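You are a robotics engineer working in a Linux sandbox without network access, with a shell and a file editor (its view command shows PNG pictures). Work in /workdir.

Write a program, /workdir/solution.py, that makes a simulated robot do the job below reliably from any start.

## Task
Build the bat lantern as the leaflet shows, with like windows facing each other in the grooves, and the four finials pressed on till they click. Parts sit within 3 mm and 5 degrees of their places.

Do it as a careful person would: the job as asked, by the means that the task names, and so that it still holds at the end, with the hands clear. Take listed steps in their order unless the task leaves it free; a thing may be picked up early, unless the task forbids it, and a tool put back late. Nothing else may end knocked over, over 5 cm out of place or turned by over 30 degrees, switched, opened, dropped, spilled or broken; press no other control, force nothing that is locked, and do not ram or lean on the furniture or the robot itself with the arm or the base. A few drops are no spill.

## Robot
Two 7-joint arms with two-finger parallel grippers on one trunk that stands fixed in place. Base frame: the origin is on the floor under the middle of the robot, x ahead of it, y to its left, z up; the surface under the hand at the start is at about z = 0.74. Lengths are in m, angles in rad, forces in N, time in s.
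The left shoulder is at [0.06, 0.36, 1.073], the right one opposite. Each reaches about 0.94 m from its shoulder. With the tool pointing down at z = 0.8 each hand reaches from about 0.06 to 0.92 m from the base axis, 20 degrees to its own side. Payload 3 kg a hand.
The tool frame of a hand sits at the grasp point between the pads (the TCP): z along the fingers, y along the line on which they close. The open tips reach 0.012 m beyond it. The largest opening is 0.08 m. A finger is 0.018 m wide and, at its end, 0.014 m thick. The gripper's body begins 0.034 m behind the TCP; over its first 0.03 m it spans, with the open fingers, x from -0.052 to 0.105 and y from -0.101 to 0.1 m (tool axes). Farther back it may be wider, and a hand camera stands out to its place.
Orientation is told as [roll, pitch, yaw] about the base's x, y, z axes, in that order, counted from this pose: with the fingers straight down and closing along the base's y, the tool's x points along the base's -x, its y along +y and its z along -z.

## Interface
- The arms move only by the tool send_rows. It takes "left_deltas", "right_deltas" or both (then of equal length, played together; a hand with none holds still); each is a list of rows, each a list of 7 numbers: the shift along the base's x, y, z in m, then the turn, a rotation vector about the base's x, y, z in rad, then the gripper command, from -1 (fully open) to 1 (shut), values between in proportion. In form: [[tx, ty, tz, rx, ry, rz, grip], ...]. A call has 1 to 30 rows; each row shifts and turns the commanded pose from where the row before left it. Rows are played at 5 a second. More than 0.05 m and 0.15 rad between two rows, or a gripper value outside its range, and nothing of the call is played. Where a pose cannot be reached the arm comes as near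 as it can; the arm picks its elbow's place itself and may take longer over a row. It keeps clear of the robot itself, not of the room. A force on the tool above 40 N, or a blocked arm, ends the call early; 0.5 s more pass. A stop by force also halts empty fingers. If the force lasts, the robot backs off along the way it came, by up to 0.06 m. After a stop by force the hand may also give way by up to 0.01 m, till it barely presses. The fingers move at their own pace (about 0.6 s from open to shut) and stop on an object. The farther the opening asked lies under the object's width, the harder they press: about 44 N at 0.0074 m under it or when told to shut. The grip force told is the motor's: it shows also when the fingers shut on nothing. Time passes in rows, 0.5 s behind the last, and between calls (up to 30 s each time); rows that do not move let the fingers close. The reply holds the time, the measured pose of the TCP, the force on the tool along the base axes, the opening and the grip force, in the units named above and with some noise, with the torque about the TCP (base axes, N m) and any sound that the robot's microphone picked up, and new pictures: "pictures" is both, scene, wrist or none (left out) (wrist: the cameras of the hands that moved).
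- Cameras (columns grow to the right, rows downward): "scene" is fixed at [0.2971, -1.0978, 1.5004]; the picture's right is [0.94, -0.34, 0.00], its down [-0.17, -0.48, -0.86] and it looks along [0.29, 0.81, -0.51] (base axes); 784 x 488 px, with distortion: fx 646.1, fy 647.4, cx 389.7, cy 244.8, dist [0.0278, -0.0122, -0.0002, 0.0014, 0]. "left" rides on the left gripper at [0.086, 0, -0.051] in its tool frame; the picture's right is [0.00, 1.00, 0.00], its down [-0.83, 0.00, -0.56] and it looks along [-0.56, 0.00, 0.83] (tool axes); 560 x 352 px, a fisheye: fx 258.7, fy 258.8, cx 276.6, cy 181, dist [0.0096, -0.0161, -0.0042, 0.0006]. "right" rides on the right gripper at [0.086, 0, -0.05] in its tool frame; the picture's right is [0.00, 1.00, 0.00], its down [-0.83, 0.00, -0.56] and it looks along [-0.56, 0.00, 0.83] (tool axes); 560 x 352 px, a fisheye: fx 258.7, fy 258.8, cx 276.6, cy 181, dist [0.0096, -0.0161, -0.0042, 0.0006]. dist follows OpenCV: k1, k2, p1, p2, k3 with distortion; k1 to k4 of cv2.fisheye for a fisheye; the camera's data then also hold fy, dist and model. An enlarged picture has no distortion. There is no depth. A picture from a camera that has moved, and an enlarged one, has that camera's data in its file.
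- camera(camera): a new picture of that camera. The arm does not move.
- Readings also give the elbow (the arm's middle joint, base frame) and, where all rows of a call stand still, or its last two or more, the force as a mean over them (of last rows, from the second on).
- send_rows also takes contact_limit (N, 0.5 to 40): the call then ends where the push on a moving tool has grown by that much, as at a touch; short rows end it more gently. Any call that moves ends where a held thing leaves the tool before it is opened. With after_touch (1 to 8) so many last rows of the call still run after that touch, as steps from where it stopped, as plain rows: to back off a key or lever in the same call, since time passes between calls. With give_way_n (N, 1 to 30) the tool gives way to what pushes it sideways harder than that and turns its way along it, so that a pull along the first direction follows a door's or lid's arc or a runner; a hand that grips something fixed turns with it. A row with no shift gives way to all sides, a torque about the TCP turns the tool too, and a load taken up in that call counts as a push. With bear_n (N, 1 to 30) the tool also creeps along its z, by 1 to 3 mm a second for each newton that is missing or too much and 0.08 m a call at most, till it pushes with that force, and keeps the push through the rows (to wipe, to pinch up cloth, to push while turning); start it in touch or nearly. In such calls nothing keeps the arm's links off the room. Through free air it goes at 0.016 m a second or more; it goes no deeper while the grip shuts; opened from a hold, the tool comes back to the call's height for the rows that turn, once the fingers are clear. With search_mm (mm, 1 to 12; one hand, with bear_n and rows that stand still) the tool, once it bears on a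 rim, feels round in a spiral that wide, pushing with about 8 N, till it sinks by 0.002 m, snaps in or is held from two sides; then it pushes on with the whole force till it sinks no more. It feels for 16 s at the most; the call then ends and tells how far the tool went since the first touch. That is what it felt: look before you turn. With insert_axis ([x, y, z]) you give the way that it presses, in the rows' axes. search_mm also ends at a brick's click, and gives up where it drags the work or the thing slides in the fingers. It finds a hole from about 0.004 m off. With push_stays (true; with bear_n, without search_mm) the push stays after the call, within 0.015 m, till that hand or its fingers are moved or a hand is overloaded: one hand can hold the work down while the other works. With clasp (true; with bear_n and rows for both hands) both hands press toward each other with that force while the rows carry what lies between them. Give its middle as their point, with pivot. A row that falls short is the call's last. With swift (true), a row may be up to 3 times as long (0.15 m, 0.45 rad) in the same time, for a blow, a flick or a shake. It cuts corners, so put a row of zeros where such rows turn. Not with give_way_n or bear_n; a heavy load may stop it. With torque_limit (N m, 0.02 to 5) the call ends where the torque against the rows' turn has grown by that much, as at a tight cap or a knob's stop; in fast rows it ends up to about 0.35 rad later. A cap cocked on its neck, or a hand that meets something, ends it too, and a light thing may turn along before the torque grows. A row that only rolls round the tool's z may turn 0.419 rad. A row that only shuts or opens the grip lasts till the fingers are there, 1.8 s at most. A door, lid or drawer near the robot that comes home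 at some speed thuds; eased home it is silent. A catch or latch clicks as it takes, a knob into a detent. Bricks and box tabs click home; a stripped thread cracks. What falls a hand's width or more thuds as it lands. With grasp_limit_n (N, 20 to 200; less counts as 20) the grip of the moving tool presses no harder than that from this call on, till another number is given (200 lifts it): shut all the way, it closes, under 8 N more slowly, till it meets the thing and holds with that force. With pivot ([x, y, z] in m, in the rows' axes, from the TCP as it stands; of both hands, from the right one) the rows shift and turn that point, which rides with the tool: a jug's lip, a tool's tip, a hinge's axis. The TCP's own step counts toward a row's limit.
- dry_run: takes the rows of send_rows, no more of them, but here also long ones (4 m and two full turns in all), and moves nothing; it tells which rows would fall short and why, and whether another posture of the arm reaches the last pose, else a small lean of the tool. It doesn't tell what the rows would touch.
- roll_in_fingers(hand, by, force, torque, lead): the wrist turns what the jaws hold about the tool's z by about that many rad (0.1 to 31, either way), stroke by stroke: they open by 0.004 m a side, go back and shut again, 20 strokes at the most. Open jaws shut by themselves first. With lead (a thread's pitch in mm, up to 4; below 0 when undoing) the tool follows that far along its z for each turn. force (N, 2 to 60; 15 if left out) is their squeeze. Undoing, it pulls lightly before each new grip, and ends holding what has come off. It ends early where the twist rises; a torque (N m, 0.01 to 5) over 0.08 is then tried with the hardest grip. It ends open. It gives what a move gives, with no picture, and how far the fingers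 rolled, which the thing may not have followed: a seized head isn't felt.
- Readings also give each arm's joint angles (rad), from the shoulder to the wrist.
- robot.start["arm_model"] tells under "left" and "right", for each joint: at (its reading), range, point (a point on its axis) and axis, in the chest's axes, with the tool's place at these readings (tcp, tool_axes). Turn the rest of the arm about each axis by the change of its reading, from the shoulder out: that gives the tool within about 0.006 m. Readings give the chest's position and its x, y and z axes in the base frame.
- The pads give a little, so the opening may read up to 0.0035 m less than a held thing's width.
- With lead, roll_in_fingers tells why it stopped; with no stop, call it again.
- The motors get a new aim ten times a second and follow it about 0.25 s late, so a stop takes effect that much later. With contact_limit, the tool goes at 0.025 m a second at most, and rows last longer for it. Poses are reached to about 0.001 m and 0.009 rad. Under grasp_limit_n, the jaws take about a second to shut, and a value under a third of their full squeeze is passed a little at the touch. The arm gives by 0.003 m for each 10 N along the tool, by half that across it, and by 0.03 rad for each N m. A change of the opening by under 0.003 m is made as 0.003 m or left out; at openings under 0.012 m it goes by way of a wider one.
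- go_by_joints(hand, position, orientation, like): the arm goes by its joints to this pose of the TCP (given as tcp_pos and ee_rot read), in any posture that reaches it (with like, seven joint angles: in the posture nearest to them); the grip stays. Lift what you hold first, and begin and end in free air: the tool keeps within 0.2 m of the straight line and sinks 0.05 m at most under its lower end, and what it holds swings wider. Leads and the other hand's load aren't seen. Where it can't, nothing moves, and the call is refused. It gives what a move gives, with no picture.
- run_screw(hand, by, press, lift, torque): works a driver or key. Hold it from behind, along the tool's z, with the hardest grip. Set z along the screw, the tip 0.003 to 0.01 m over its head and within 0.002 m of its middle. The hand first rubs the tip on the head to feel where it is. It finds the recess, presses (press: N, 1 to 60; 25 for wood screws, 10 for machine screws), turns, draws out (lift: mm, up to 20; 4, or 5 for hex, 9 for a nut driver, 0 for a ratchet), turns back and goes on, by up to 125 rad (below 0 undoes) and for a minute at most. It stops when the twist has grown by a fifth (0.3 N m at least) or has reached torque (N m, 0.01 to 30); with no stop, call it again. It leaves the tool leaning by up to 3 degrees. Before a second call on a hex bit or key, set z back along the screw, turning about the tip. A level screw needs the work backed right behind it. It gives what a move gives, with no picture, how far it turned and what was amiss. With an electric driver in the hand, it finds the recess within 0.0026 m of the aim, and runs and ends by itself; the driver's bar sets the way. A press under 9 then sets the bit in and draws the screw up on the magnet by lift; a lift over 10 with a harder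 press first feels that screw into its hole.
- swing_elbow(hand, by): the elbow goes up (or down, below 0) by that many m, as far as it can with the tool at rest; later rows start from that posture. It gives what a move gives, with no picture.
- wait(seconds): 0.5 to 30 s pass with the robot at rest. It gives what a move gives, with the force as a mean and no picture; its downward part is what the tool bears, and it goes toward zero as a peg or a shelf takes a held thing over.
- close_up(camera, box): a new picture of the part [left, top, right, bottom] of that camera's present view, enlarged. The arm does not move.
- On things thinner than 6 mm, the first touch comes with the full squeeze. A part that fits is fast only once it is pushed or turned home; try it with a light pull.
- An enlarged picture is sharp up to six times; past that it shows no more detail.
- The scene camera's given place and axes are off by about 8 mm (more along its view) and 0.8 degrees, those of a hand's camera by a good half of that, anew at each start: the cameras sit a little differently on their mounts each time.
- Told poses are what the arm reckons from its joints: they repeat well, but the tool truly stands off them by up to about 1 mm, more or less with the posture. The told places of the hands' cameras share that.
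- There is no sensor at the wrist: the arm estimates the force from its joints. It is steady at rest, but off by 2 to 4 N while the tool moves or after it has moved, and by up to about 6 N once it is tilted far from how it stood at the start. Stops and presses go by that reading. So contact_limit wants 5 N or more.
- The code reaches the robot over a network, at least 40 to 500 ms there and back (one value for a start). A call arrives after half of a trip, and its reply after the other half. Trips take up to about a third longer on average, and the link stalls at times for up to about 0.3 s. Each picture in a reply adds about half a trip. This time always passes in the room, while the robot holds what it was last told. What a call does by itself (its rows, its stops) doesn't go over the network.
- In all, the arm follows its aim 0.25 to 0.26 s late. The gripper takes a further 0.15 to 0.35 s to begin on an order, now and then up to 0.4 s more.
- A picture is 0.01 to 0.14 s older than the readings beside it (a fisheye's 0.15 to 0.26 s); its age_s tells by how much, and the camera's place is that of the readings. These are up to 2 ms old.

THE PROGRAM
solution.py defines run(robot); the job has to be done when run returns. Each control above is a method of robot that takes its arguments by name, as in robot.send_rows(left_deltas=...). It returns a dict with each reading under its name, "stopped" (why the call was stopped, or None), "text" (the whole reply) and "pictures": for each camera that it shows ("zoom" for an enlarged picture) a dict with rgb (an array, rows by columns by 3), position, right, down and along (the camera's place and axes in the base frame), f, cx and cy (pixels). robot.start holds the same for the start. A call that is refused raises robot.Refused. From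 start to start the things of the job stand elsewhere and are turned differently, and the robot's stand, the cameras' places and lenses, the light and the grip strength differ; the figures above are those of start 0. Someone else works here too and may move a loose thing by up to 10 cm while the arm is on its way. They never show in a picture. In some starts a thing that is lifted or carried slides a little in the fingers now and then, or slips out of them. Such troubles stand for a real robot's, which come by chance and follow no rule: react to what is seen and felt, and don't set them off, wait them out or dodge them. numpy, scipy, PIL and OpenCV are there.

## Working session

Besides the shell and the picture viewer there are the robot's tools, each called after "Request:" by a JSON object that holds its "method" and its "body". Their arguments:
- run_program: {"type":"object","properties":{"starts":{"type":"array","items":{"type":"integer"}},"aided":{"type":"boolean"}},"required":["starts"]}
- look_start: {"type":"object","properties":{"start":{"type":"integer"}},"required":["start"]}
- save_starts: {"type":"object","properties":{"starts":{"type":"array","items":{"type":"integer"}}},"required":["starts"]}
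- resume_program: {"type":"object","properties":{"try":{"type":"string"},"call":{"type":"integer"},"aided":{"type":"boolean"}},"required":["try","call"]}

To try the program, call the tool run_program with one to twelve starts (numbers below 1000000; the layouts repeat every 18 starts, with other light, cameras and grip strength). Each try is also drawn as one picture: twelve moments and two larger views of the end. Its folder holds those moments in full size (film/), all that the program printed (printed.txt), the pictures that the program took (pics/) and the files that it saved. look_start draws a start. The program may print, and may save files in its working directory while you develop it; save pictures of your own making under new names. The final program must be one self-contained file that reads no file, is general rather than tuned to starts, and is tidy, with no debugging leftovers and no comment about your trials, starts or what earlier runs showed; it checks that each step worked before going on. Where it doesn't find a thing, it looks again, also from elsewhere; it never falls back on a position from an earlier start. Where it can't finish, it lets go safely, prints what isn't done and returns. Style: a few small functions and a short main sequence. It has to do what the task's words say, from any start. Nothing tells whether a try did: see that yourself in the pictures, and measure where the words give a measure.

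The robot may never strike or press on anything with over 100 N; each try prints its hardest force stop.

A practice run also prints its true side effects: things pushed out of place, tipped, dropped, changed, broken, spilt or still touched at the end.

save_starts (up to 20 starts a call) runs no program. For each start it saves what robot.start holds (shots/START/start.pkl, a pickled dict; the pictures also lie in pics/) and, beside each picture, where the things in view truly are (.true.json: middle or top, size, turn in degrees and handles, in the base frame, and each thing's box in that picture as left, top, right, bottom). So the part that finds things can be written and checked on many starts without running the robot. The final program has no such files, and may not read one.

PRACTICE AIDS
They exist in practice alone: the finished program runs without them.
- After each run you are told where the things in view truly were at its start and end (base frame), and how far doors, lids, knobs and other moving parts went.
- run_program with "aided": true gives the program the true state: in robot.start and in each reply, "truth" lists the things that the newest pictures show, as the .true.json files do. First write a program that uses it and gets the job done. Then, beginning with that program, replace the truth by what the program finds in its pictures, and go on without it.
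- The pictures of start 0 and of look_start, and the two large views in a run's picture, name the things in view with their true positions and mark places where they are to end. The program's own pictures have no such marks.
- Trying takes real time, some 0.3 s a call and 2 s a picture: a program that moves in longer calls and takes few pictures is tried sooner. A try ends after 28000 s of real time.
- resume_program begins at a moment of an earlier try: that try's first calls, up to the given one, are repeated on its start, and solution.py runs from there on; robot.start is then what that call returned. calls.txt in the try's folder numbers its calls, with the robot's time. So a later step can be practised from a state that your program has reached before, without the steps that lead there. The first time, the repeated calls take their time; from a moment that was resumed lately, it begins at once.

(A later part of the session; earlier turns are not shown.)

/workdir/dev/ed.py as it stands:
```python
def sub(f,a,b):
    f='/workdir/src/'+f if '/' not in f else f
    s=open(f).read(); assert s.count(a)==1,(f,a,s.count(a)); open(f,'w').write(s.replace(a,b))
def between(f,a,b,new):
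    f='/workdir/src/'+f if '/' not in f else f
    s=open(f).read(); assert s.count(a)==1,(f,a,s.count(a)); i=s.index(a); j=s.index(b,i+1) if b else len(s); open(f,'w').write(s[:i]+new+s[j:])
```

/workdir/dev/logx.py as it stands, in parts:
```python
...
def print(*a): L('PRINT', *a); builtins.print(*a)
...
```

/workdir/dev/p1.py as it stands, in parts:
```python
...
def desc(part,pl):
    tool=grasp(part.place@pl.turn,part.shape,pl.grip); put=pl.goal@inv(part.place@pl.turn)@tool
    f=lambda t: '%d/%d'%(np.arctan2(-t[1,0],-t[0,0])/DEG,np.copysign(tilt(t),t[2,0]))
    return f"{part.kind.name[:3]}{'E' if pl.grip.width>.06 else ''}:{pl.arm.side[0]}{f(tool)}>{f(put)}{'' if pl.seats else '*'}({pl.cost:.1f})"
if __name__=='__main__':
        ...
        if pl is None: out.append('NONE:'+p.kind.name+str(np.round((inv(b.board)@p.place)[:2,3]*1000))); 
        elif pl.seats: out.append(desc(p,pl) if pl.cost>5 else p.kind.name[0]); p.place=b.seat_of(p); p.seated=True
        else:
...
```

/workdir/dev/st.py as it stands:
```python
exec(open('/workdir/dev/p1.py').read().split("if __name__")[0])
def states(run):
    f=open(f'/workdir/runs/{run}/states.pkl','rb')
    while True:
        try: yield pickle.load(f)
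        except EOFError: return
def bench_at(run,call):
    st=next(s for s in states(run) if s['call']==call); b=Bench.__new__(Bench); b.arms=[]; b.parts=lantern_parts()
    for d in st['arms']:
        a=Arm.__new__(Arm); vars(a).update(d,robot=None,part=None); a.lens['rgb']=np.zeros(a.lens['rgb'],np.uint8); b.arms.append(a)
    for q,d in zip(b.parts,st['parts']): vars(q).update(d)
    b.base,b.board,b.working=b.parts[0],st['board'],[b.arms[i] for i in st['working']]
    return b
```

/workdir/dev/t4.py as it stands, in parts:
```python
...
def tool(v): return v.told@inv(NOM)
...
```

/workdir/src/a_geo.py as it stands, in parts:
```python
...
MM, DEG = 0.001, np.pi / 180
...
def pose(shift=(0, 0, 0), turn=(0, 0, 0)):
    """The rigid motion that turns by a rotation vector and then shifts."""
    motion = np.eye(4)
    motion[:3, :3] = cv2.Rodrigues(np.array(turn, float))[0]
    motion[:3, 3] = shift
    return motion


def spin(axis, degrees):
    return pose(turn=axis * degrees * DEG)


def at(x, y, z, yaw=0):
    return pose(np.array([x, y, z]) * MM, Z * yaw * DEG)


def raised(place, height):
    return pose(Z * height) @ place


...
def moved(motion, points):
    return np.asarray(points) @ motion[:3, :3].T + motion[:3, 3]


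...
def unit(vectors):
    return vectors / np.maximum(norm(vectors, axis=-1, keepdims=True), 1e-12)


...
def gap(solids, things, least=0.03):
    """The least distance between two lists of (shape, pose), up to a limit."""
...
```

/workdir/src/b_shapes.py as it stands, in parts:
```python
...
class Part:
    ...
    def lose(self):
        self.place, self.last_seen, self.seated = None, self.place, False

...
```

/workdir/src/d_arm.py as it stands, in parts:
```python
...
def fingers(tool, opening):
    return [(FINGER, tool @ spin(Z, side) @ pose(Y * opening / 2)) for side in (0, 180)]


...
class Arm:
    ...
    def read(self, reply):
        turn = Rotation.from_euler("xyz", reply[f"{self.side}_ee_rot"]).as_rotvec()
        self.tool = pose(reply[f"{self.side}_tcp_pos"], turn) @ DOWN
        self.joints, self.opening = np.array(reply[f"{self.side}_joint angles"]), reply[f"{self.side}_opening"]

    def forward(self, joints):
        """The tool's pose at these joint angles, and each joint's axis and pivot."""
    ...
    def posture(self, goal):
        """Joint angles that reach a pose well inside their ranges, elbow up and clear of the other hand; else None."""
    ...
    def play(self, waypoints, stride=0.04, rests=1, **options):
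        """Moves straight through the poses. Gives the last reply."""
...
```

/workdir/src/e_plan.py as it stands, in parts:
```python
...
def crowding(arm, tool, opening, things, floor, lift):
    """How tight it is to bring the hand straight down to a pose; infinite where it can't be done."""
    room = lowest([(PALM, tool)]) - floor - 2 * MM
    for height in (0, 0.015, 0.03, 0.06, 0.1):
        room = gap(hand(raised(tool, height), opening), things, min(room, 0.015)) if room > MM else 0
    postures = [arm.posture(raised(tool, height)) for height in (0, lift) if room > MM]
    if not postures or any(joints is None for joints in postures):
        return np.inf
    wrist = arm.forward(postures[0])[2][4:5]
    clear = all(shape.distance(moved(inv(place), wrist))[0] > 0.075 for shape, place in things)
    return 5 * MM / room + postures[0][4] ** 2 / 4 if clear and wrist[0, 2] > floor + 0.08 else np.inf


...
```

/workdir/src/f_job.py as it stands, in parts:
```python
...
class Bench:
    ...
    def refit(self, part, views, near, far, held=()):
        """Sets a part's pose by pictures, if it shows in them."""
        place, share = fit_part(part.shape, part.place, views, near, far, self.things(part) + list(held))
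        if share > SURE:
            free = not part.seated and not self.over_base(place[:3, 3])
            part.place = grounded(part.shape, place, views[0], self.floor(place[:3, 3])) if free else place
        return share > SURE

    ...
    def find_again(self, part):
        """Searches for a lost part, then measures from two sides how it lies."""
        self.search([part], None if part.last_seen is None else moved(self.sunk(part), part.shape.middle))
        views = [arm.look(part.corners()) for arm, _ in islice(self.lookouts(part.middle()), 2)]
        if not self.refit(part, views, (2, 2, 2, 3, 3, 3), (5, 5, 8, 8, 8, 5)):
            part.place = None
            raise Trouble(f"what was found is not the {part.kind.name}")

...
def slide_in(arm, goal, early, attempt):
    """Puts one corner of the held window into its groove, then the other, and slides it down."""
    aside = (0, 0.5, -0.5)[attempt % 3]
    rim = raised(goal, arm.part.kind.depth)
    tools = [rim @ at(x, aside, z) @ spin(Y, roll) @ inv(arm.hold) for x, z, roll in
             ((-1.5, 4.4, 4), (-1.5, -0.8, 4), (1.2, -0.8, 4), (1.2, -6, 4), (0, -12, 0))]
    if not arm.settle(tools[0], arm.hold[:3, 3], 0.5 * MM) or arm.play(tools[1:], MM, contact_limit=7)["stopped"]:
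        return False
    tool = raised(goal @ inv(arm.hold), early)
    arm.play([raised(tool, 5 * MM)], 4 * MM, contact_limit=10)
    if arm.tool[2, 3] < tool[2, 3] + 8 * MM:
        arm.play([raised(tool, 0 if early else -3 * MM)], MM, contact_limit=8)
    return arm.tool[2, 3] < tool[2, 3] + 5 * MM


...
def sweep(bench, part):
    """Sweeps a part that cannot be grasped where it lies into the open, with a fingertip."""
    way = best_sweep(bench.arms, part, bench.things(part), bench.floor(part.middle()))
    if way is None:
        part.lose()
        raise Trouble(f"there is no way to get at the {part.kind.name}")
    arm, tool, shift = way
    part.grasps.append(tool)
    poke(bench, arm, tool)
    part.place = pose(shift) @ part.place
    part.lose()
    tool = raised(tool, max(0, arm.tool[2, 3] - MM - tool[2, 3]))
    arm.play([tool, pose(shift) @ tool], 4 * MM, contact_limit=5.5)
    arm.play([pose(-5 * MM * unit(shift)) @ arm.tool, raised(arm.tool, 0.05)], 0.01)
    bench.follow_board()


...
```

```bash
cd /workdir; sed -n 150,300p runs/021_start75/log.txt | grep -v "LANTERN\|POST sh\|fit#" | sed -E 's/moved \[[^]]*\] \[[^]]*\] //' | cut -c1-170
```

```text
 288.9   -> aim goal [801.6, 69.6, 761.8] rpy[0.0, 0.0, -89.6] hold [43.5, -0.5, 77.9] rpy[149.8, 0.1, -90.1]
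 299.5       play r {'contact_limit': 7} err [0.38, 0.46, -0.43] [0.11, 0.17, -0.01] z 929.6 F [-0.9, -1.0, 1.1] w 0.0683 
 301.8       play r {'contact_limit': 10} err [0.88, -0.54, 0.67] [0.11, 0.17, -0.01] z 898.7 F [-1.4, 1.0, 3.9] w 0.0683 
 303.8       play r {'contact_limit': 8} err [-0.12, 0.16, 0.07] [0.06, -0.23, 0.02] z 893.1 F [1.1, 0.1, 2.0] w 0.0683 
 303.8   -> slide_in True off [0.24, 0.26, 42.08] [0.06, -0.23, 0.02]
 306.9    nof#97 BAT sh 0.88 (0.88/439 0.88/295) at [802.4, 70.0, 760.6] rpy[-0.6, 0.0, 90.1] 
 306.9   -> advance SEATED
 306.9 advance =========== bat window #7 try 1 call 182
 306.9   -> plan_for bat window w69 right 0/-30>0/-30 seat cost 8.5 goal [721.0, 70.0, 761.0]
 312.9    nof#99 BAT sh 0.78 (0.86/539 0.71/566) at [871.3, -80.3, 744.9] rpy[-0.1, -0.1, 90.3] 
 319.9       play r {'contact_limit': 7} err [-0.62, -0.08, 0.04] [-0.07, 0.05, 0.33] z 824.8 F [0.5, 0.4, 1.7] w 0.0781 
 323.9   -> pick w 0.0684
 326.6    nof#102 BAT sh 0.91 (0.95/650 0.86/684) at [721.9, 69.3, 866.3] rpy[0.4, 0.0, -89.3] 
 326.6   -> aim goal [721.4, 69.5, 761.7] rpy[0.0, 0.0, -89.6] hold [43.2, -0.1, 78.7] rpy[150.4, -0.3, -90.2]
 337.2       play r {'contact_limit': 7} err [-0.05, -0.74, -0.48] [0.1, 0.17, 0.31] z 930.0 F [0.5, 1.0, 1.1] w 0.0684 
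 339.6       play r {'contact_limit': 10} err [0.05, 0.66, 0.42] [0.05, 0.17, -0.24] z 898.9 F [1.2, 0.8, 0.9] w 0.0684 
 341.6       play r {'contact_limit': 8} err [0.25, -0.44, -0.28] [-0.05, -0.23, 0.22] z 893.2 F [1.0, 1.0, 3.2] w 0.0684 
 341.6   -> slide_in True off [0.61, -0.51, 41.73] [-0.05, -0.23, 0.22]
 344.5    nof#107 BAT sh 0.89 (0.88/439 0.91/376) at [722.4, 69.7, 761.0] rpy[-0.5, -0.0, 90.1] 
 344.5   -> advance SEATED
 344.5 advance =========== star window #8 try 1 call 203
 344.5   -> plan_for star window w3 right 89/-15>0/-15 seat cost 4.5 goal [761.0, 110.0, 762.0]
 354.8    nof#109 STAR sh 0.80 (0.92/317 0.75/595) at [801.8, -191.1, 745.3] rpy[-0.0, 0.4, 90.1] 
 363.3       play r {'contact_limit': 7} err [-0.09, -0.53, 0.5] [-0.01, 0.13, 0.39] z 828.8 F [-1.0, -0.9, 1.0] w 0.013 
 366.8   -> pick w 0.0025
 371.9    nof#112 STAR sh 0.70 (0.58/376 0.77/616) at [762.0, 109.8, 877.3] rpy[0.0, -0.7, -0.0] 
 371.9   -> aim goal [759.3, 109.3, 761.7] rpy[0.0, 0.0, 0.1] hold [19.9, -0.9, 80.2] rpy[179.6, -14.4, -179.5]
 375.7       play r {'contact_limit': 10} err [-4.06, -1.26, 13.23] [-0.05, -2.78, -0.58] z 952.8 F [1.0, -0.6, 1.5] w 0.0025 
 377.3       play r {'contact_limit': 10} err [-4.36, -2.96, 6.83] [-0.05, -2.09, -0.35] z 946.4 F [-0.1, 0.4, 1.5] w 0.0025 
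 378.0       play r {'contact_limit': 10} err [-5.16, -3.46, 6.43] [0.01, -1.69, -0.29] z 946.0 F [0.9, 0.8, 0.1] w 0.0025 
 378.8       play r {'contact_limit': 10} err [-4.66, -3.66, 5.33] [0.01, -1.57, -0.34] z 944.9 F [0.2, -0.6, 1.5] w 0.0025 
 382.1       play r {'contact_limit': 7} err [-3.99, -4.15, 15.37] [-0.06, 2.48, 0.1] z 938.7 F [0.1, 0.4, 1.2] w 0.0025 
 383.5       play r {'contact_limit': 10} err [-3.49, -3.75, 85.37] [-0.0, 2.48, 0.12] z 934.7 F [-0.1, -0.7, 0.8] w 0.0025 stopped in row 4 touchan
 383.5   -> slide_in False off [-7.07, -3.76, 90.42] [-0.0, 2.48, 0.12]
 387.1    nof#117 STAR sh 0.76 (0.65/375 0.81/617) at [759.1, 109.8, 877.3] rpy[0.1, 1.4, 0.3] 
 387.1   -> aim goal [760.5, 109.6, 761.7] rpy[0.0, 0.0, -0.1] hold [21.1, -0.8, 79.9] rpy[179.7, -16.2, -179.7]
 391.1       play r {'contact_limit': 10} err [-3.23, -1.02, 10.74] [0.38, -1.02, -0.09] z 950.4 F [0.3, 0.8, 1.1] w 0.0025 
 392.1       play r {'contact_limit': 10} err [-3.13, -1.92, 7.64] [-0.06, -0.85, 0.21] z 947.3 F [-0.8, 0.0, 0.5] w 0.0025 
 393.6       play r {'contact_limit': 10} err [-4.03, -1.92, 1.14] [0.05, -0.33, 0.24] z 940.8 F [-0.2, -0.7, 0.4] w 0.0025 
 394.3       play r {'contact_limit': 10} err [-3.93, -1.92, 1.14] [0.05, -0.33, 0.24] z 940.8 F [0.0, -0.5, 0.4] w 0.0025 
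 398.9       play r {'contact_limit': 7} err [2.53, -3.13, 10.67] [0.78, 3.84, 0.02] z 934.0 F [0.2, 1.3, 0.3] w 0.0025 stopped in row 18 toucha
 398.9   -> slide_in False off [-3.0, -1.51, 89.73] [0.78, 3.84, 0.02]
 401.1       play r {} err [-1.6, -1.3, 0.13] [-0.0, -0.06, -0.11] z 960.4 F [0.4, 0.8, 0.4] w 0.0025 
 401.8       play r {} err [0.93, -3.93, -0.03] [0.67, 3.78, -0.12] z 960.3 F [0.2, 0.8, 0.3] w 0.0025 
 401.8 PRINT the right arm did not arrive: it fell short
 406.3    nof#121 STAR sh 0.83 (0.89/372 0.79/564) at [565.9, -10.5, 771.6] rpy[0.9, 4.5, 0.5] 
 411.4       play r {'contact_limit': 7} err [0.11, 0.47, 4.87] [-0.26, -0.03, 0.15] z 824.6 F [-0.4, 0.1, 1.5] w 0.0025 stopped in row 9 touchan
 415.2    nof#122 STAR sh 0.34 (0.34/408) at [568.9, -4.9, 739.7] rpy[-1.0, -0.3, 0.7] 
 419.3 advance =========== star window #8 try 9 call 246
 419.3 search ['star window']
 422.5    rest1#124 STAR sh 0.33 (0.46/275 0.30/732) at [569.4, -4.6, 736.9] rpy[1.7, -3.3, 0.0] 
 422.5    rest18#126 STAR sh 0.90 (0.88/732 0.92/732) at [568.1, -6.2, 740.8] rpy[89.6, -0.8, -179.9] 
 435.2    nof#127 STAR sh 0.73 (0.78/671 0.67/654) at [569.9, -6.1, 737.6] rpy[89.6, 1.0, -179.9] 
 435.2 advance =========== star window #9 try 1 call 261
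 435.2   -> plan_for star window w69 right 0/-15>90/-14 seat cost 6.4 goal [761.0, 30.0, 762.0]
 445.2    nof#135 STAR sh 0.80 (0.84/527 0.76/591) at [871.2, -190.6, 744.8] rpy[-0.2, -0.1, 90.3] 
 452.3       play r {'contact_limit': 7} err [-0.03, 0.15, -1.01] [-0.28, 0.17, -0.12] z 824.1 F [1.2, 0.7, 2.5] w 0.0786 
 456.4   -> pick w 0.0685
 460.4    nof#138 STAR sh 0.80 (0.78/638 0.82/658) at [760.8, 29.5, 877.6] rpy[-0.3, 0.2, -0.4] 
 460.4   -> aim goal [762.4, 29.8, 762.0] rpy[0.0, 0.0, 0.3] hold [20.0, -0.0, 75.5] rpy[164.8, 0.1, -89.4]
 473.3       play r {'contact_limit': 7} err [0.96, 0.47, 1.0] [-0.3, 0.47, -0.16] z 920.1 F [1.5, 0.6, 1.3] w 0.0685 
 475.9       play r {'contact_limit': 10} err [0.06, -0.43, -1.0] [-0.07, 0.09, -0.15] z 886.1 F [-0.2, -0.2, 1.6] w 0.0685 
 477.6       play r {'contact_limit': 8} err [-0.24, -0.23, 0.7] [0.16, -0.29, 0.26] z 882.8 F [-0.8, 1.1, 2.2] w 0.0685 
 477.6   -> slide_in True off [0.16, -0.01, 42.7] [0.16, -0.29, 0.26]
 480.6    nof#143 STAR sh 0.81 (0.84/428 0.71/167) at [762.7, 30.9, 761.3] rpy[0.3, -0.2, 0.1] 
 480.6   -> advance SEATED
 480.6 advance =========== star window #8 try 10 call 283
 480.6   -> plan_for NONE star window
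 480.6   -> plan_for NONE star window
 480.6   -> plan_for NONE star window
 480.6   -> plan_for NONE star window
 480.6   -> plan_for NONE star window
 480.6   -> plan_for NONE star window
 480.6   -> plan_for NONE star window
 480.6   -> best_sweep left [570.5, 43.9, 752.7] rpy[180.0, 0.0, 150.0] pull [-45.0, 0.0, 0.0]
 502.4       play l {'contact_limit': 7} err [-0.53, -0.46, 2.84] [0.35, -0.2, -0.02] z 755.5 F [-1.6, -1.3, 3.2] w 0.0 
 503.8       play l {'contact_limit': 5.5} err [42.67, 0.24, 0.8] [-0.25, -0.32, 0.03] z 755.3 F [1.2, -0.4, -0.2] w 0.0 stopped in row 4 touchan
 518.1   -> find_board [759.9, 70.1, 745.6] rpy[0.0, -0.0, 0.0] moved [-0.66, 1.06, -0.06] [0.01, 0.0, 0.06]
 518.1 advance =========== star window #8 try 11 call 297
 518.1 search ['star window']
 524.2    rest1#150 STAR sh 0.30 (0.24/671 0.36/732) at [513.7, -4.8, 743.7] rpy[90.1, -4.1, 178.3] 
 524.2    rest18#152 STAR sh 0.69 (0.80/671 0.58/732) at [566.0, -5.9, 741.1] rpy[89.6, -0.4, 179.8] 
 538.5    nof#153 STAR sh 0.67 (0.78/671 0.54/654) at [567.9, -5.8, 737.6] rpy[89.7, 1.1, 179.8] 
 538.5 advance =========== star window #8 try 12 call 312
 538.5   -> plan_for NONE star window
 538.5   -> plan_for NONE star window
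 538.5   -> plan_for NONE star window
 538.5   -> plan_for NONE star window
 538.5   -> plan_for NONE star window
 538.5   -> plan_for NONE star window
 538.5   -> plan_for NONE star window
 538.5   -> best_sweep right [561.2, 39.8, 752.7] rpy[-180.0, 0.0, -90.0] pull [-45.0, 0.0, 0.0]
 553.0       play r {'contact_limit': 7} err [0.5, 0.09, 2.3] [-0.11, -0.11, -0.1] z 755.0 F [-1.2, -0.1, 4.9] w 0.0 
 554.4       play r {'contact_limit': 5.5} err [41.8, -0.31, 1.1] [-0.0, -0.23, -0.22] z 755.1 F [-1.0, 1.4, 1.4] w 0.0 stopped in row 4 touchan
 569.3   -> find_board [760.3, 69.2, 745.5] rpy[0.0, -0.0, 0.0] moved [-0.28, 0.19, -0.18] [-0.0, 0.0, 0.02]
 569.3 advance =========== star window #8 try 13 call 325
 569.3 search ['star window']
 575.8    rest1#166 STAR sh 0.30 (0.23/671 0.37/732) at [530.3, 84.6, 740.5] rpy[-89.8, -0.0, 179.9] 
```

```bash
cd /workdir; ls runs/021_start75 | grep -v "^f[0-9]"; sed -n 212,232p runs/021_start75/calls.txt | cut -c1-260; cat > /tmp/t12.py <<'EOF'
exec(open('/workdir/dev/st.py').read())
b=bench_at('021_start75',203); a=b.arms[1]
print(np.round(a.limits,2).T)
hold=pose(np.array([19.9,-0.9,80.2])*MM,Rotation.from_euler('xyz',[179.6,-14.4,-179.5],degrees=True).as_rotvec())
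goal=at(759.3,109.3,761.7,0)
for dz,roll in ((0.116,0),(0.095,4),(0.095,-4),(0.095,0),(0,0)):
    t=raised(goal,dz)@spin(Y,roll)@inv(hold); j=a.posture(t); print(np.round(t[:3,3],3),np.round(t[:3,2],2),None if j is None else (np.round(j,2),np.round(a.forward(j)[2][[3,4,6]],3).tolist()))
print(np.round(b.arms[0].tool[:3,3],3), np.round(b.arms[0].forward(b.arms[0].joints)[2],2))
EOF
python3 /tmp/t12.py
```

```text
calls.txt
film
film.png
fits.pkl
log.txt
pics
printed.txt
solution.py
states.pkl
212 364.4 s send_rows
213 365.2 s send_rows
214 366.8 s send_rows
215 371.9 s send_rows
216 371.9 s close_up
217 373.2 s close_up
218 375.7 s send_rows
219 377.3 s send_rows
220 378.0 s send_rows
221 378.8 s send_rows
222 380.9 s send_rows
223 382.1 s send_rows
224 383.5 s send_rows
225 385.5 s send_rows
226 387.1 s send_rows
227 387.1 s close_up
228 388.4 s close_up
229 391.1 s send_rows
230 392.1 s send_rows
231 393.6 s send_rows
232 394.3 s send_rows
[[-2.74 -1.61 -2.74  0.65 -2.74  0.25 -3.53]
 [ 2.74  1.61  2.74  2.92  2.74  3.    1.96]]
[0.759 0.11  0.96 ] [ 0.25  0.01 -0.97] (array([ 0.62,  1.11,  0.  ,  0.67, -0.15,  1.16,  0.66]), [[0.32, -0.174, 1.14], [0.64, 0.054, 1.143], [0.733, 0.109, 1.057]])
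[0.764 0.11  0.939] [ 0.18  0.01 -0.98] None
[0.753 0.11  0.939] [ 0.32  0.01 -0.95] (array([ 0.63,  0.99,  0.  ,  0.94, -0.22,  0.95,  0.73]), [[0.311, -0.178, 1.176], [0.625, 0.049, 1.114], [0.721, 0.109, 1.034]])
[0.759 0.11  0.939] [ 0.25  0.01 -0.97] (array([ 0.62,  1.11,  0.  ,  0.71, -0.16,  1.11,  0.67]), [[0.321, -0.174, 1.138], [0.64, 0.053, 1.122], [0.734, 0.109, 1.036]])
[0.759 0.11  0.844] [ 0.25  0.01 -0.97] (array([ 0.62,  1.24,  0.  ,  0.71, -0.17,  0.98,  0.69]), [[0.326, -0.172, 1.096], [0.641, 0.052, 1.028], [0.733, 0.109, 0.941]])
[0.395 0.316 1.094] [[ 0.06  0.36  1.07]
 [ 0.06  0.36  1.07]
 [-0.19  0.4   1.26]
 [-0.14  0.41  1.33]
 [ 0.24  0.38  1.25]
 [ 0.24  0.38  1.25]
 [ 0.36  0.36  1.18]]
```

```bash
cd /workdir; cat > /tmp/e.py <<'EOF'
exec(open('/workdir/dev/ed.py').read())
sub('e_plan.py','''    return 5 * MM / room + postures[0][4] ** 2 / 4 if clear and wrist[0, 2] > floor + 0.08 else np.inf
''','''    strain = postures[0][4] ** 2 / 4 + 15 * max(0, 1.15 - min(joints[3] for joints in postures)) ** 2
    return 5 * MM / room + strain if clear and wrist[0, 2] > floor + 0.08 else np.inf
''')
F='f_job.py'
sub(F,'''        if not self.refit(part, views, (2, 2, 2, 3, 3, 3), (5, 5, 8, 8, 8, 5)):
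            part.place = None
''','''        near, far = (2, 2, 2, 3, 3, 3), (5, 5, 8, 8, 8, 5)
        if not self.refit(part, views, near, far) and not all(self.refit(part, [view], near, far) for view in views):
            part.place = None
''')
between(F,'''    part.place = pose(shift) @ part.place
    part.lose()
''','''    arm.play([pose(-5 * MM * unit(shift))''','''    on_top = gap(fingers(tool, 0), [(part.shape, part.place)]) < 0
    tool = raised(tool, max(0, arm.tool[2, 3] - MM * on_top - tool[2, 3]))
    part.place = pose(shift) @ part.place
    part.lose()
    arm.play([tool], MM)
    for _ in range(3):
        if not arm.play([pose(shift) @ tool], 4 * MM, contact_limit=5.5)["stopped"]:
            break
''')
EOF
python3 /tmp/e.py; cp dev/p1.py /tmp/p1e.py; python3 - <<'EOF'
s=open('/tmp/p1e.py').read()
s=s.replace('''({pl.cost:.1f})"''','''({pl.cost:.1f} e{min(pl.arm.posture(raised(tool,h))[3] for h in (0,.055)):.2f}/{min((j:=pl.arm.posture(raised(put,h)))[3] if pl.arm.posture(raised(put,h)) is not None else 9 for h in (0,part.kind.depth*pl.seats+.025)):.2f})"''').replace("pl.cost>5","pl.cost>3.5")
open('/tmp/p1e.py','w').write(s)
EOF
export OMP_NUM_THREADS=1 OPENBLAS_NUM_THREADS=1; (timeout 500 python3 /tmp/p1e.py 3 5 11 &  timeout 500 python3 /tmp/p1e.py 15 16 9; wait)
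```

```text
15 48.3 c p p p p b bat:r91/0>91/0(3.9 e0.90/1.52) s s t fin:l-33/-14>0/-14*(23.0 e1.22/1.88) fin:r180/-30>90/44*(13.3 e1.84/1.89) fin:r29/0>31/0(4.3 e2.29/1.21) fin:l-82/45>0/-29*(15.3 e2.00/1.89) fin:l-30/0>-29/0(4.6 e1.78/1.14) fin:l-108/45>0/-30*(13.3 e1.96/1.89) fin:r30/0>31/0(4.0 e2.24/1.65) fin:l-47/45>0/-29*(13.2 e1.46/1.89) fin:r30/0>31/0(4.1 e2.24/1.44) r
16 45.6 fin:r-23/-15>15/-15*(28.5 e0.99/1.80) fin:r-71/45>90/-30*(13.8 e1.18/2.46) can:r-1/45>90/-30*(13.0 e1.73/2.41) c p p p p b b s s t fin:l0/45>-90/-29*(13.3 e1.42/2.36) fin:r29/0>29/0(4.1 e1.88/1.74) fin:r179/-15>29/-14(6.4 e2.39/1.85) fin:r4/-30>0/44*(14.4 e0.94/1.60) fin:r30/0>29/0(3.8 e2.21/2.06) fin:r-9/0>59/0*(24.6 e2.30/2.21) fin:r0/45>90/-29*(13.2 e1.62/2.39) fin:l-29/0>-30/0(4.3 e1.81/1.47) r
9 50.2 fin:r34/15>180/14*(24.0 e1.58/2.07) c p p p p b b s s t fin:l-162/45>-90/-30*(15.4 e2.06/2.21) fin:r29/0>23/0(3.9 e1.93/2.03) fin:l-53/0>59/0*(25.3 e1.19/2.32) fin:r180/-30>90/44*(13.1 e2.05/2.22) fin:l-29/0>-36/0(4.2 e2.02/1.45) fin:l180/-30>-30/44*(13.0 e2.20/1.89) fin:r30/0>23/0(3.8 e2.01/2.29) fin:l-17/0>59/0*(24.8 e1.98/2.32) fin:l180/-30>-30/44*(13.1 e2.00/1.89) fin:r30/0>23/0(3.8 e2.01/2.13) r
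3 55.9 can:l-74/-30>-59/-30(8.3 e0.77/1.53) p p p p batE:r0/-30>0/-30(8.7 e1.48/1.00) batE:r0/-30>0/-30(8.7 e1.04/1.46) sta:r90/-14>0/-14(7.9 e1.26/0.67) staE:r0/-14>90/-14(7.0 e1.02/1.00) t fin:l-92/0>-60/0*(25.4 e1.13/2.10) fin:l180/-30>-90/44*(13.5 e1.67/1.67) fin:l30/-14>-30/-14(6.8 e2.14/1.21) fin:l-92/0>-105/0*(24.9 e2.16/2.26) fin:l0/45>-90/-29*(13.0 e1.55/2.20) fin:l-29/0>-30/0(4.8 e2.26/1.00) fin:l-83/45>-90/-30*(15.4 e1.79/2.20) fin:l-29/0>-30/0(4.2 e2.26/1.35) fin:l-67/0>0/0*(22.2 e1.43/2.11) fin:l180/-30>-90/44*(13.5 e1.67/1.67) fin:l-29/0>-30/0(4.1 e2.10/1.54) roo:r54/-15>0/-14(4.3 e1.46/1.04)
5 48.3 c p p p p b b s s t fin:l41/-30>0/44*(16.0 e1.38/1.71) fin:l-30/0>-30/0(4.5 e2.35/1.05) fin:l151/-30>0/44*(13.7 e1.74/1.71) fin:l-30/0>-30/0(4.2 e2.35/1.33) fin:l31/-30>0/44*(13.4 e1.56/1.71) fin:l-30/0>-30/0(4.0 e2.35/1.53) fin:l-97/45>-90/-30*(13.3 e1.82/2.31) fin:l-29/0>-30/0(3.9 e2.36/1.73) r
11 56.5 fin:r56/-15>180/-14*(24.8 e1.05/2.06) fin:r-159/30>0/29*(25.9 e1.04/1.96) c pos:r-3/-14>-2/-14(3.8 e1.01/1.51) pos:l-3/-14>-2/-14(3.6 e1.35/1.19) p p b bat:r87/0>86/0(3.6 e0.93/1.52) s s t fin:r180/-30>90/44*(13.4 e1.83/1.82) fin:r29/0>27/0(4.3 e2.23/1.22) fin:l-89/0>0/0*(22.8 e0.99/2.19) fin:l0/45>0/-29*(13.1 e1.49/1.79) fin:r30/0>27/0(5.7 e2.24/0.87) fin:r0/0>0/0*(21.5 e2.36/2.24) fin:r180/-30>90/44*(13.4 e1.83/1.82) fin:r29/0>27/0(4.0 e2.23/1.66) fin:l27/-30>-90/44*(13.5 e1.93/1.76) fin:l-29/0>-33/0(4.2 e2.18/1.38) r
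```

```bash
cd /workdir; sed -i 's/+ 15 \* max(0, 1.15/+ 30 * max(0, 1.1/' src/e_plan.py; export OMP_NUM_THREADS=1 OPENBLAS_NUM_THREADS=1; (timeout 500 python3 /tmp/p1e.py 3 &  timeout 500 python3 /tmp/p1e.py 11; wait) | sed 's/fin:[^ ]* e[^ ]* //g'; cat dev/resume.py
```

```text
11 57.4 c pos:r-3/-14>-2/-14(3.7 e1.01/1.51) pos:l-3/-14>-2/-14(3.6 e1.35/1.19) p p b bat:r87/0>86/0(3.8 e0.93/1.52) s s t r
3 57.9 can:l-74/-30>-59/-30(9.4 e0.77/1.53) p p p p batE:r0/-30>0/-30(8.6 e1.48/1.00) batE:r0/-30>0/-30(8.6 e1.04/1.46) sta:r90/-14>0/-14(10.1 e1.26/0.67) staE:r0/-14>90/-14(6.9 e1.02/1.00) t roo:r54/-15>0/-14(4.2 e1.46/1.04)
# resume.py run call -> writes solution.py that goes on from that state
import sys,pickle,base64,subprocess
run,call=sys.argv[1],int(sys.argv[2]); f=open(f'/workdir/runs/{run}/states.pkl','rb')
while True:
    st=pickle.load(f)
    if st['call']==call: break
open('/tmp/res.py','w').write(f'''
import base64
_ST = pickle.loads(base64.b64decode({base64.b64encode(pickle.dumps(st))!r}))
_S['calls'] = _ST['call']
def _init(self, robot):
    self.robot, self.arms, self.parts = robot, [], lantern_parts()
    for d in _ST['arms']:
        a = Arm.__new__(Arm); vars(a).update(d, robot=robot, part=None); a.lens['rgb'] = np.zeros(a.lens['rgb'], np.uint8); self.arms.append(a)
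    for q, d in zip(self.parts, _ST['parts']): vars(q).update(d)
    self.base, self.board, self.working = self.parts[0], _ST['board'], [self.arms[i] for i in _ST['working']]
Bench.__init__ = _init
''')
subprocess.run(['/workdir/dev/mk.sh','dev/logx.py','/tmp/res.py']+sys.argv[3:])
```

```bash
cd /workdir; cat > /tmp/e.py <<'EOF'
exec(open('/workdir/dev/ed.py').read())
F='f_job.py'
sub(F,'''    """Puts one corner of the held window into its groove, then the other, and slides it down."""
    aside = (0, 0.5, -0.5)[attempt % 3]
''','''    """Tips the held window toward the arm, puts one corner into its groove, then the other, and slides it down."""
    aside, toward = (0, 0.5, -0.5)[attempt % 3], np.sign(moved(inv(goal), arm.pivots[0])[0])
''')
sub(F,'''rim @ at(x, aside, z) @ spin(Y, roll) @ inv''','''rim @ at(toward * x, aside, z) @ spin(Y, toward * roll) @ inv''')
EOF
python3 /tmp/e.py; python3 dev/resume.py 021_start72 302
```

```text
1588 solution.py
```

Request:
{"method": "resume_program", "body": {"try": "021_start72", "call": 302, "aided": true}}

```text
start 72: the program ran to its end; ended at 1965 s after 546 calls; force stops 1, the hardest at 40 N; side effects: none; picture: runs/022_start72/film.png
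truly, at the start (base frame, m): lantern base middle [0.66, -0.03, 0.754], turned -90.0 degrees; pillar candle middle [0.524, 0.041, 0.775], turned -52.0 degrees; grooved post middle [0.65, 0.205, 0.804], turned -90.0 degrees; bat window middle [0.7, -0.18, 0.791], turned -90.0 degrees; grooved post middle [0.65, 0.135, 0.804], turned -90.0 degrees; bat window middle [0.77, -0.18, 0.791], turned -90.0 degrees; grooved post middle [0.725, 0.205, 0.804], turned -90.0 degrees; star window middle [0.7, -0.29, 0.791], turned -90.0 degrees; grooved post middle [0.725, 0.135, 0.804], turned -90.0 degrees; star window middle [0.77, -0.29, 0.791], turned -90.0 degrees; top frame middle [0.6, -0.18, 0.758], turned -90.0 degrees; lantern roof middle [0.735, -0.401, 0.77], turned -38.0 degrees; finial middle [0.736, 0.24, 0.753], turned 7.0 degrees; finial middle [0.78, 0.047, 0.753], turned -26.0 degrees; finial middle [0.758, 0.131, 0.753], turned -10.0 degrees; finial middle [0.614, 0.181, 0.753], turned -15.0 degrees
truly, at the end (base frame, m): lantern base middle [0.661, -0.029, 0.754], turned -90.0 degrees; pillar candle middle [0.661, -0.03, 0.785], turned -42.0 degrees; grooved post middle [0.621, -0.069, 0.811], turned -90.0 degrees; bat window middle [0.701, -0.029, 0.807], turned -90.0 degrees; grooved post middle [0.701, -0.069, 0.811], turned -90.0 degrees; bat window middle [0.621, -0.03, 0.807], turned -90.0 degrees; grooved post middle [0.621, 0.01, 0.811], turned -88.0 degrees; star window middle [0.661, 0.01, 0.807], turned -180.0 degrees; grooved post middle [0.701, 0.011, 0.811], turned -179.0 degrees; star window middle [0.661, -0.069, 0.807], turned 0.0 degrees; top frame middle [0.661, -0.029, 0.857], turned -90.0 degrees; lantern roof middle [0.662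, -0.03, 0.879], turned -89.0 degrees; finial middle [0.621, 0.01, 0.871], turned -2.0 degrees; finial middle [0.701, 0.011, 0.871], turned 106.0 degrees; finial middle [0.621, -0.069, 0.871], turned -14.0 degrees; finial middle [0.701, -0.069, 0.871], turned 70.0 degrees
The lantern is built.
```

```bash
cd /workdir; grep -E "best_sweep|plan_for [^N]|play.*(5.5|limit at)|nof#[0-9]+ STAR|SEATED|PRINT" runs/022_start72/log.txt | sed -E 's/moved \[[^]]*\] \[[^]]*\] //' | cut -c1-190 | head -70; grep -n "limit at" -B6 -A3 runs/022_start72/log.txt | cut -c1-220
```

```text
   0.0   -> best_sweep right [725.5, -162.2, 755.7] rpy[180.0, 0.0, -60.0] pull [30.0, 52.0, 0.0]
 667.1       play r {'contact_limit': 5.5} err [-19.08, -32.74, 0.2] [0.06, -0.1, 0.21] z 758.4 F [-2.8, -1.4, 0.6] w 0.0 stopped in row 7 touchan
 669.2       play r {'contact_limit': 5.5} err [-12.18, -20.74, 0.4] [0.06, -0.1, -0.31] z 758.6 F [-2.7, 0.5, -0.2] w 0.0 stopped in row 5 touchan
 671.1       play r {'contact_limit': 5.5} err [-6.58, -10.54, 0.6] [0.06, -0.1, -0.31] z 758.8 F [-3.5, 0.0, 1.6] w 0.0 stopped in row 5 touchan
 711.0    nof#8 STAR sh 0.83 (0.83/359 0.81/732) at [749.8, -99.1, 745.9] rpy[89.6, 0.3, 147.3] TRUTH d[1.1, -0.2, -0.8] yaw 147.0 tilt 90
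 711.0   -> best_sweep right [794.0, -139.6, 757.4] rpy[180.0, -15.0, -0.0] pull [0.0, 90.0, 0.0]
 742.1       play r {'contact_limit': 5.5} err [-0.04, -89.82, 0.0] [0.17, -0.01, 0.02] z 760.4 F [-2.7, 0.9, 3.6] w 0.0 stopped in row 2 touchan
 743.4       play r {'contact_limit': 5.5} err [-0.64, -89.02, -0.1] [0.17, -0.01, 0.14] z 760.3 F [-3.0, 0.7, 4.9] w 0.0 stopped in row 2 touchan
 744.7       play r {'contact_limit': 5.5} err [-0.84, -86.52, -0.3] [0.17, -0.01, 0.14] z 760.1 F [-3.6, 3.6, 6.9] w 0.0 stopped in row 2 touchan
 793.1    nof#24 STAR sh 0.81 (0.87/357 0.77/732) at [749.9, -98.7, 745.7] rpy[89.6, 0.6, 147.3] TRUTH d[0.2, 0.1, -0.9] yaw 147.0 tilt 90
 793.1   -> best_sweep right [750.6, -126.7, 757.4] rpy[180.0, 15.0, -60.0] pull [0.0, 45.0, 0.0]
 822.9       play r {'contact_limit': 5.5} err [0.75, -28.01, 0.3] [0.24, -0.05, -0.24] z 760.7 F [-1.6, -0.6, 1.0] w 0.0 stopped in row 7 touchan
 824.7       play r {'contact_limit': 5.5} err [0.05, -18.51, 0.5] [0.17, -0.16, 0.2] z 760.9 F [-3.9, -0.9, 0.4] w 0.0 stopped in row 4 touchan
 826.3       play r {'contact_limit': 5.5} err [0.05, -12.51, 0.0] [-0.27, 0.03, 0.14] z 760.4 F [-1.9, -1.4, -0.1] w 0.0 stopped in row 4 touchan
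 869.6    nof#38 STAR sh 0.89 (0.99/264 0.85/732) at [750.9, -77.9, 745.6] rpy[89.8, 0.1, 148.9] TRUTH d[1.1, -0.4, -1.3] yaw 149.0 tilt 90
 869.6   -> best_sweep right [770.8, -119.0, 755.7] rpy[180.0, 0.0, -30.0] pull [0.0, 75.0, 0.0]
 902.4       play r {'contact_limit': 5.5} err [0.73, -28.58, 0.1] [0.0, 0.0, 0.0] z 758.5 F [-1.4, -0.9, 1.7] w 0.0 stopped in row 14 toucha
 905.0       play r {'contact_limit': 5.5} err [-0.37, 0.22, 0.0] [0.0, 0.0, 0.0] z 758.4 F [-2.9, -1.4, 0.2] w 0.0 
 949.0    nof#52 STAR sh 0.79 (0.80/554 0.79/731) at [769.7, -27.8, 746.0] rpy[89.6, 0.2, 155.4] TRUTH d[0.4, 0.1, -0.7] yaw 155.0 tilt 90
 949.0   -> best_sweep right [795.0, -65.1, 757.4] rpy[180.0, -15.0, -0.0] pull [-11.6, 43.5, 0.0]
 980.0       play r {'contact_limit': 5.5} err [11.61, -41.56, -0.2] [0.11, 0.39, -0.35] z 760.0 F [-3.4, 1.2, 4.1] w 0.0 stopped in row 2 touchan
 981.5       play r {'contact_limit': 5.5} err [11.11, -39.76, 0.0] [0.11, 0.39, -0.35] z 760.2 F [-3.5, 0.6, 4.7] w 0.0 stopped in row 3 touchan
 982.9       play r {'contact_limit': 5.5} err [10.41, -38.26, 0.2] [0.11, -0.01, -0.23] z 760.4 F [-2.8, 0.0, 5.1] w 0.0 stopped in row 3 touchan
1026.4    nof#66 STAR sh 0.73 (0.87/555 0.62/732) at [769.1, -28.0, 747.7] rpy[89.9, -0.4, 155.5] TRUTH d[-0.2, -0.0, 0.7] yaw 155.0 tilt 90
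1026.4   -> best_sweep left [802.7, 30.9, 760.0] rpy[180.0, -15.0, -0.0] pull [-30.0, 52.0, 0.0]
1053.0       play l {'contact_limit': 5.5} err [28.84, -50.96, 1.2] [0.11, -0.13, 0.12] z 763.4 F [-0.3, 1.7, -1.1] w 0.0 stopped in row 3 touchan
1055.5       play l {'contact_limit': 5.5} err [17.24, -30.66, 1.1] [0.22, -0.01, 0.15] z 763.3 F [0.5, 1.4, -1.8] w 0.0 stopped in row 8 touchan
1057.2       play l {'contact_limit': 5.5} err [12.54, -21.96, 1.0] [0.11, -0.13, 0.12] z 763.2 F [-1.1, 1.9, -2.2] w 0.0 stopped in row 5 touchan
1105.0    nof#82 STAR sh 0.86 (0.84/549 0.88/732) at [766.4, -20.7, 745.5] rpy[-89.7, -0.2, -24.6] TRUTH d[2.1, 0.3, -1.3] yaw 155.0 tilt 90
1105.0   -> best_sweep right [769.1, -50.0, 755.7] rpy[180.0, 0.0, -0.0] pull [0.0, 45.0, 0.0]
1132.3       play r {'contact_limit': 5.5} err [0.34, -43.46, -0.1] [-0.0, -0.06, -0.21] z 758.1 F [-3.8, 1.6, 1.8] w 0.0 stopped in row 3 touchan
1133.6       play r {'contact_limit': 5.5} err [0.44, -43.46, -0.1] [0.0, 0.0, -0.21] z 758.1 F [-4.0, 0.4, 1.7] w 0.0 stopped in row 2 touchan
1134.9       play r {'contact_limit': 5.5} err [0.14, -43.26, -0.1] [0.0, 0.0, -0.21] z 758.1 F [-5.1, -1.5, 2.3] w 0.0 stopped in row 2 touchan
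1176.1    nof#96 STAR sh 0.81 (0.85/558 0.77/732) at [765.3, -20.8, 746.2] rpy[-89.9, -0.2, -24.6] TRUTH d[1.0, 0.1, -0.7] yaw 155.0 tilt 90
1176.1   -> best_sweep left [788.0, 15.3, 759.6] rpy[180.0, -15.0, -0.0] pull [-15.5, 58.0, 0.0]
1201.8       play l {'contact_limit': 5.5} err [16.38, -57.27, 1.2] [-0.5, -0.18, -0.16] z 763.3 F [0.4, 1.2, -0.8] w 0.0 stopped in row 2 touchan
1204.4       play l {'contact_limit': 5.5} err [7.98, -32.37, 1.1] [-0.5, -0.13, -0.16] z 763.2 F [1.1, 1.6, 0.6] w 0.0 stopped in row 9 touchan
1207.0       play l {'contact_limit': 5.5} err [3.18, -8.97, 1.1] [-0.11, -0.01, -0.12] z 763.2 F [0.0, 1.7, 1.4] w 0.0 stopped in row 9 touchan
1249.4    nof#110 STAR sh 0.89 (0.86/615 0.92/732) at [761.9, 0.8, 745.6] rpy[-89.9, -0.1, -24.4] TRUTH d[1.5, -0.2, -1.3] yaw 156.0 tilt 90
1249.4   -> best_sweep left [779.4, 47.0, 757.9] rpy[180.0, 0.0, 180.0] pull [-22.5, 39.0, 0.0]
1278.4       play l {'contact_limit': 5.5} err [21.57, -37.92, 1.0] [-0.0, -0.11, -0.23] z 761.4 F [0.8, 2.0, -0.3] w 0.0 stopped in row 3 touchan
1281.0       play l {'contact_limit': 5.5} err [8.17, -14.72, 1.0] [-0.0, -0.11, -0.11] z 761.4 F [-0.2, 1.5, -2.4] w 0.0 stopped in row 9 touchan
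1282.6       play l {'contact_limit': 5.5} err [6.17, -10.12, 1.1] [0.11, -0.0, -0.11] z 761.5 F [-2.4, 1.7, 2.2] w 0.0 stopped in row 4 touchan
1320.4    nof#124 STAR sh 0.84 (0.77/701 0.90/732) at [757.1, 8.8, 745.2] rpy[-89.9, -0.0, -24.3] TRUTH d[1.6, 0.8, -1.7] yaw 156.0 tilt 90
1320.4   -> best_sweep left [784.6, 77.7, 757.8] rpy[180.0, 0.0, 180.0] pull [-39.0, 22.5, 0.0]
1349.3       play l {'contact_limit': 5.5} err [28.51, -16.37, 1.1] [-0.11, 0.11, 0.11] z 761.6 F [-2.1, 1.3, 2.8] w 0.0 stopped in row 5 touchan
1350.6       play l {'contact_limit': 5.5} err [27.51, -16.07, 0.9] [-0.11, 0.23, 0.11] z 761.4 F [-2.6, 0.1, 3.5] w 0.0 stopped in row 2 touchan
1352.1       play l {'contact_limit': 5.5} err [23.31, -13.27, 1.1] [-0.11, -0.0, 0.11] z 761.6 F [-2.4, 0.9, 2.7] w 0.0 stopped in row 3 touchan
1390.9    nof#138 STAR sh 0.82 (0.82/732 0.81/729) at [747.2, 15.2, 744.7] rpy[-89.7, -0.3, -24.4] TRUTH d[0.7, 0.2, -2.1] yaw 156.0 tilt 90
1390.9   -> plan_for star window w69 left -114/-14>180/-14 aside cost 31.6 goal [425.0, 209.0, 741.0]
1408.0    nof#146 STAR sh 0.82 (0.82/654 -) at [746.6, 14.8, 746.4] rpy[-89.7, 0.0, -24.4] TRUTH d[0.2, -0.2, -0.4] yaw 156.0 tilt 90
1428.5    nof#154 STAR sh 0.84 (0.87/628 0.78/372) at [425.5, 209.7, 771.7] rpy[90.2, -0.2, 89.6] TRUTH d[0.5, 0.4, -0.5] yaw 90.0 tilt 90
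1434.4       play l {'contact_limit': 7} err [-0.57, 0.17, 5.55] [0.09, 0.01, 0.1] z 754.4 F [0.5, 1.9, -0.9] w 0.0677 stopped in row 6 passed its limit at 40 N (the readings are 
1439.2    nof#155 STAR sh 0.91 (0.90/654) at [425.0, 209.7, 740.2] rpy[89.7, -0.0, 90.0] TRUTH d[1.0, -0.3, -0.6] yaw 90.0 tilt 90
1439.2   -> plan_for star window w69 left 0/44>-89/-45 seat cost 11.0 goal [661.0, -70.0, 762.0]
1449.9    nof#163 STAR sh 0.89 (0.88/590 0.89/732) at [423.5, 209.5, 741.8] rpy[90.0, 0.3, 90.0] TRUTH d[-0.5, -0.5, 0.8] yaw 90.0 tilt 90
1475.3    nof#172 STAR sh 0.89 (0.98/577 0.81/728) at [661.1, -70.8, 878.4] rpy[0.2, -0.1, -179.7] TRUTH d[0.2, -0.6, -0.6] yaw 0.0 tilt 1
1494.8    nof#177 STAR sh 0.83 (0.77/445 0.88/380) at [661.4, -69.0, 761.3] rpy[0.3, -0.2, 0.3] TRUTH d[0.3, -0.2, -0.7] yaw 0.0 tilt 0
1494.8   -> advance SEATED
1494.8   -> plan_for top frame w23 right 89/0>89/0 seat cost 1.9 goal [661.0, -29.0, 856.0]
1548.1   -> advance SEATED
1548.1   -> plan_for finial w15 right 73/-30>90/44 aside cost 13.6 goal [470.0, -108.0, 742.0]
1585.5   -> plan_for finial w15 left -29/0>-29/0 seat cost 4.5 goal [701.0, -70.0, 859.0]
1636.0   -> advance SEATED
1636.0   -> plan_for finial w15 right 26/-1>29/0 seat cost 4.5 goal [700.0, 11.0, 860.0]
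1689.3   -> advance SEATED
1689.3   -> plan_for finial w23 left -42/0>59/0 aside cost 25.3 goal [459.0, 9.0, 747.0]
1733.1   -> plan_for finial w15 left 179/-30>0/44 aside cost 13.2 goal [473.0, 129.0, 742.0]
1775.2   -> plan_for finial w15 right 26/0>30/0 seat cost 3.9 goal [621.0, -70.0, 860.0]
1826.6   -> advance SEATED
322-1408.0    fit#151 STAR sh 0.82 (0.82/654 -) moved [0.0, 0.0, -0.01] [0.0, -0.0, -0.0] at [746.6, 14.8, 746.4] rpy[-89.7, 0.0, -24.4] TRUTH d[0.2, -0.2, -0.4] yaw 156.0 tilt 90
323-1408.0    fit#152 STAR sh 0.73 (0.74/654 -) moved [-0.04, -0.18, 0.05] [0.07, -0.11, -0.07] at [783.7, 96.6, 746.9] rpy[90.4, -0.0, -24.4] TRUTH d[0.1, -0.4, -0.4] yaw 156.0 tilt 90
324-1417.5       play l {'contact_limit': 7} err [0.64, 0.25, 4.64] [-0.03, 0.11, 0.04] z 760.3 F [1.4, 2.4, -2.6] w 0.0792 stopped in row 10 toucha
325-1423.6   -> pick w 0.0677
326-1428.5    nof#153 LANTERN sh 0.92 (0.92/3185) moved [1.06, 2.01, -0.18] [0.0, 0.01, 0.12] at [661.8, -28.0, 745.7] rpy[0.1, 0.0, 0.2] TRUTH d[0.8, 1.0, -0.3] yaw -90.0 tilt 0
327-1428.5    nof#154 STAR sh 0.84 (0.87/628 0.78/372) moved [0.02, 0.19, 0.93] [0.26, 0.52, -0.44] at [425.5, 209.7, 771.7] rpy[90.2, -0.2, 89.6] TRUTH d[0.5, 0.4, -0.5] yaw 90.0 tilt 90
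328:1434.4       play l {'contact_limit': 7} err [-0.57, 0.17, 5.55] [0.09, 0.01, 0.1] z 754.4 F [0.5, 1.9, -0.9] w 0.0677 stopped in row 6 passed its limit at 40 N (the readings are 
329-1439.2    nof#155 STAR sh 0.91 (0.90/654) moved [0.12, 0.33, -1.06] [0.05, -0.25, -0.01] at [425.0, 209.7, 740.2] rpy[89.7, -0.0, 90.0] TRUTH d[1.0, -0.3, -0.6] yaw 90.0 tilt 90
330-1439.2    fit#156 STAR sh 0.92 (0.92/654) moved [-0.01, 0.0, -0.05] [0.01, -0.04, -0.0] at [425.0, 209.7, 740.1] rpy[89.7, -0.1, 90.0] TRUTH d[1.0, -0.3, -0.6] yaw 90.0 tilt 90
331-1439.2    fit#157 STAR sh 0.77 (0.77/654) moved [-0.03, -0.0, 0.04] [0.0, -0.06, -0.0] at [515.0, 209.6, 740.6] rpy[-90.3, -0.1, 90.0] TRUTH d[1.0, -0.3, -0.6] yaw 90.0 tilt 90
```

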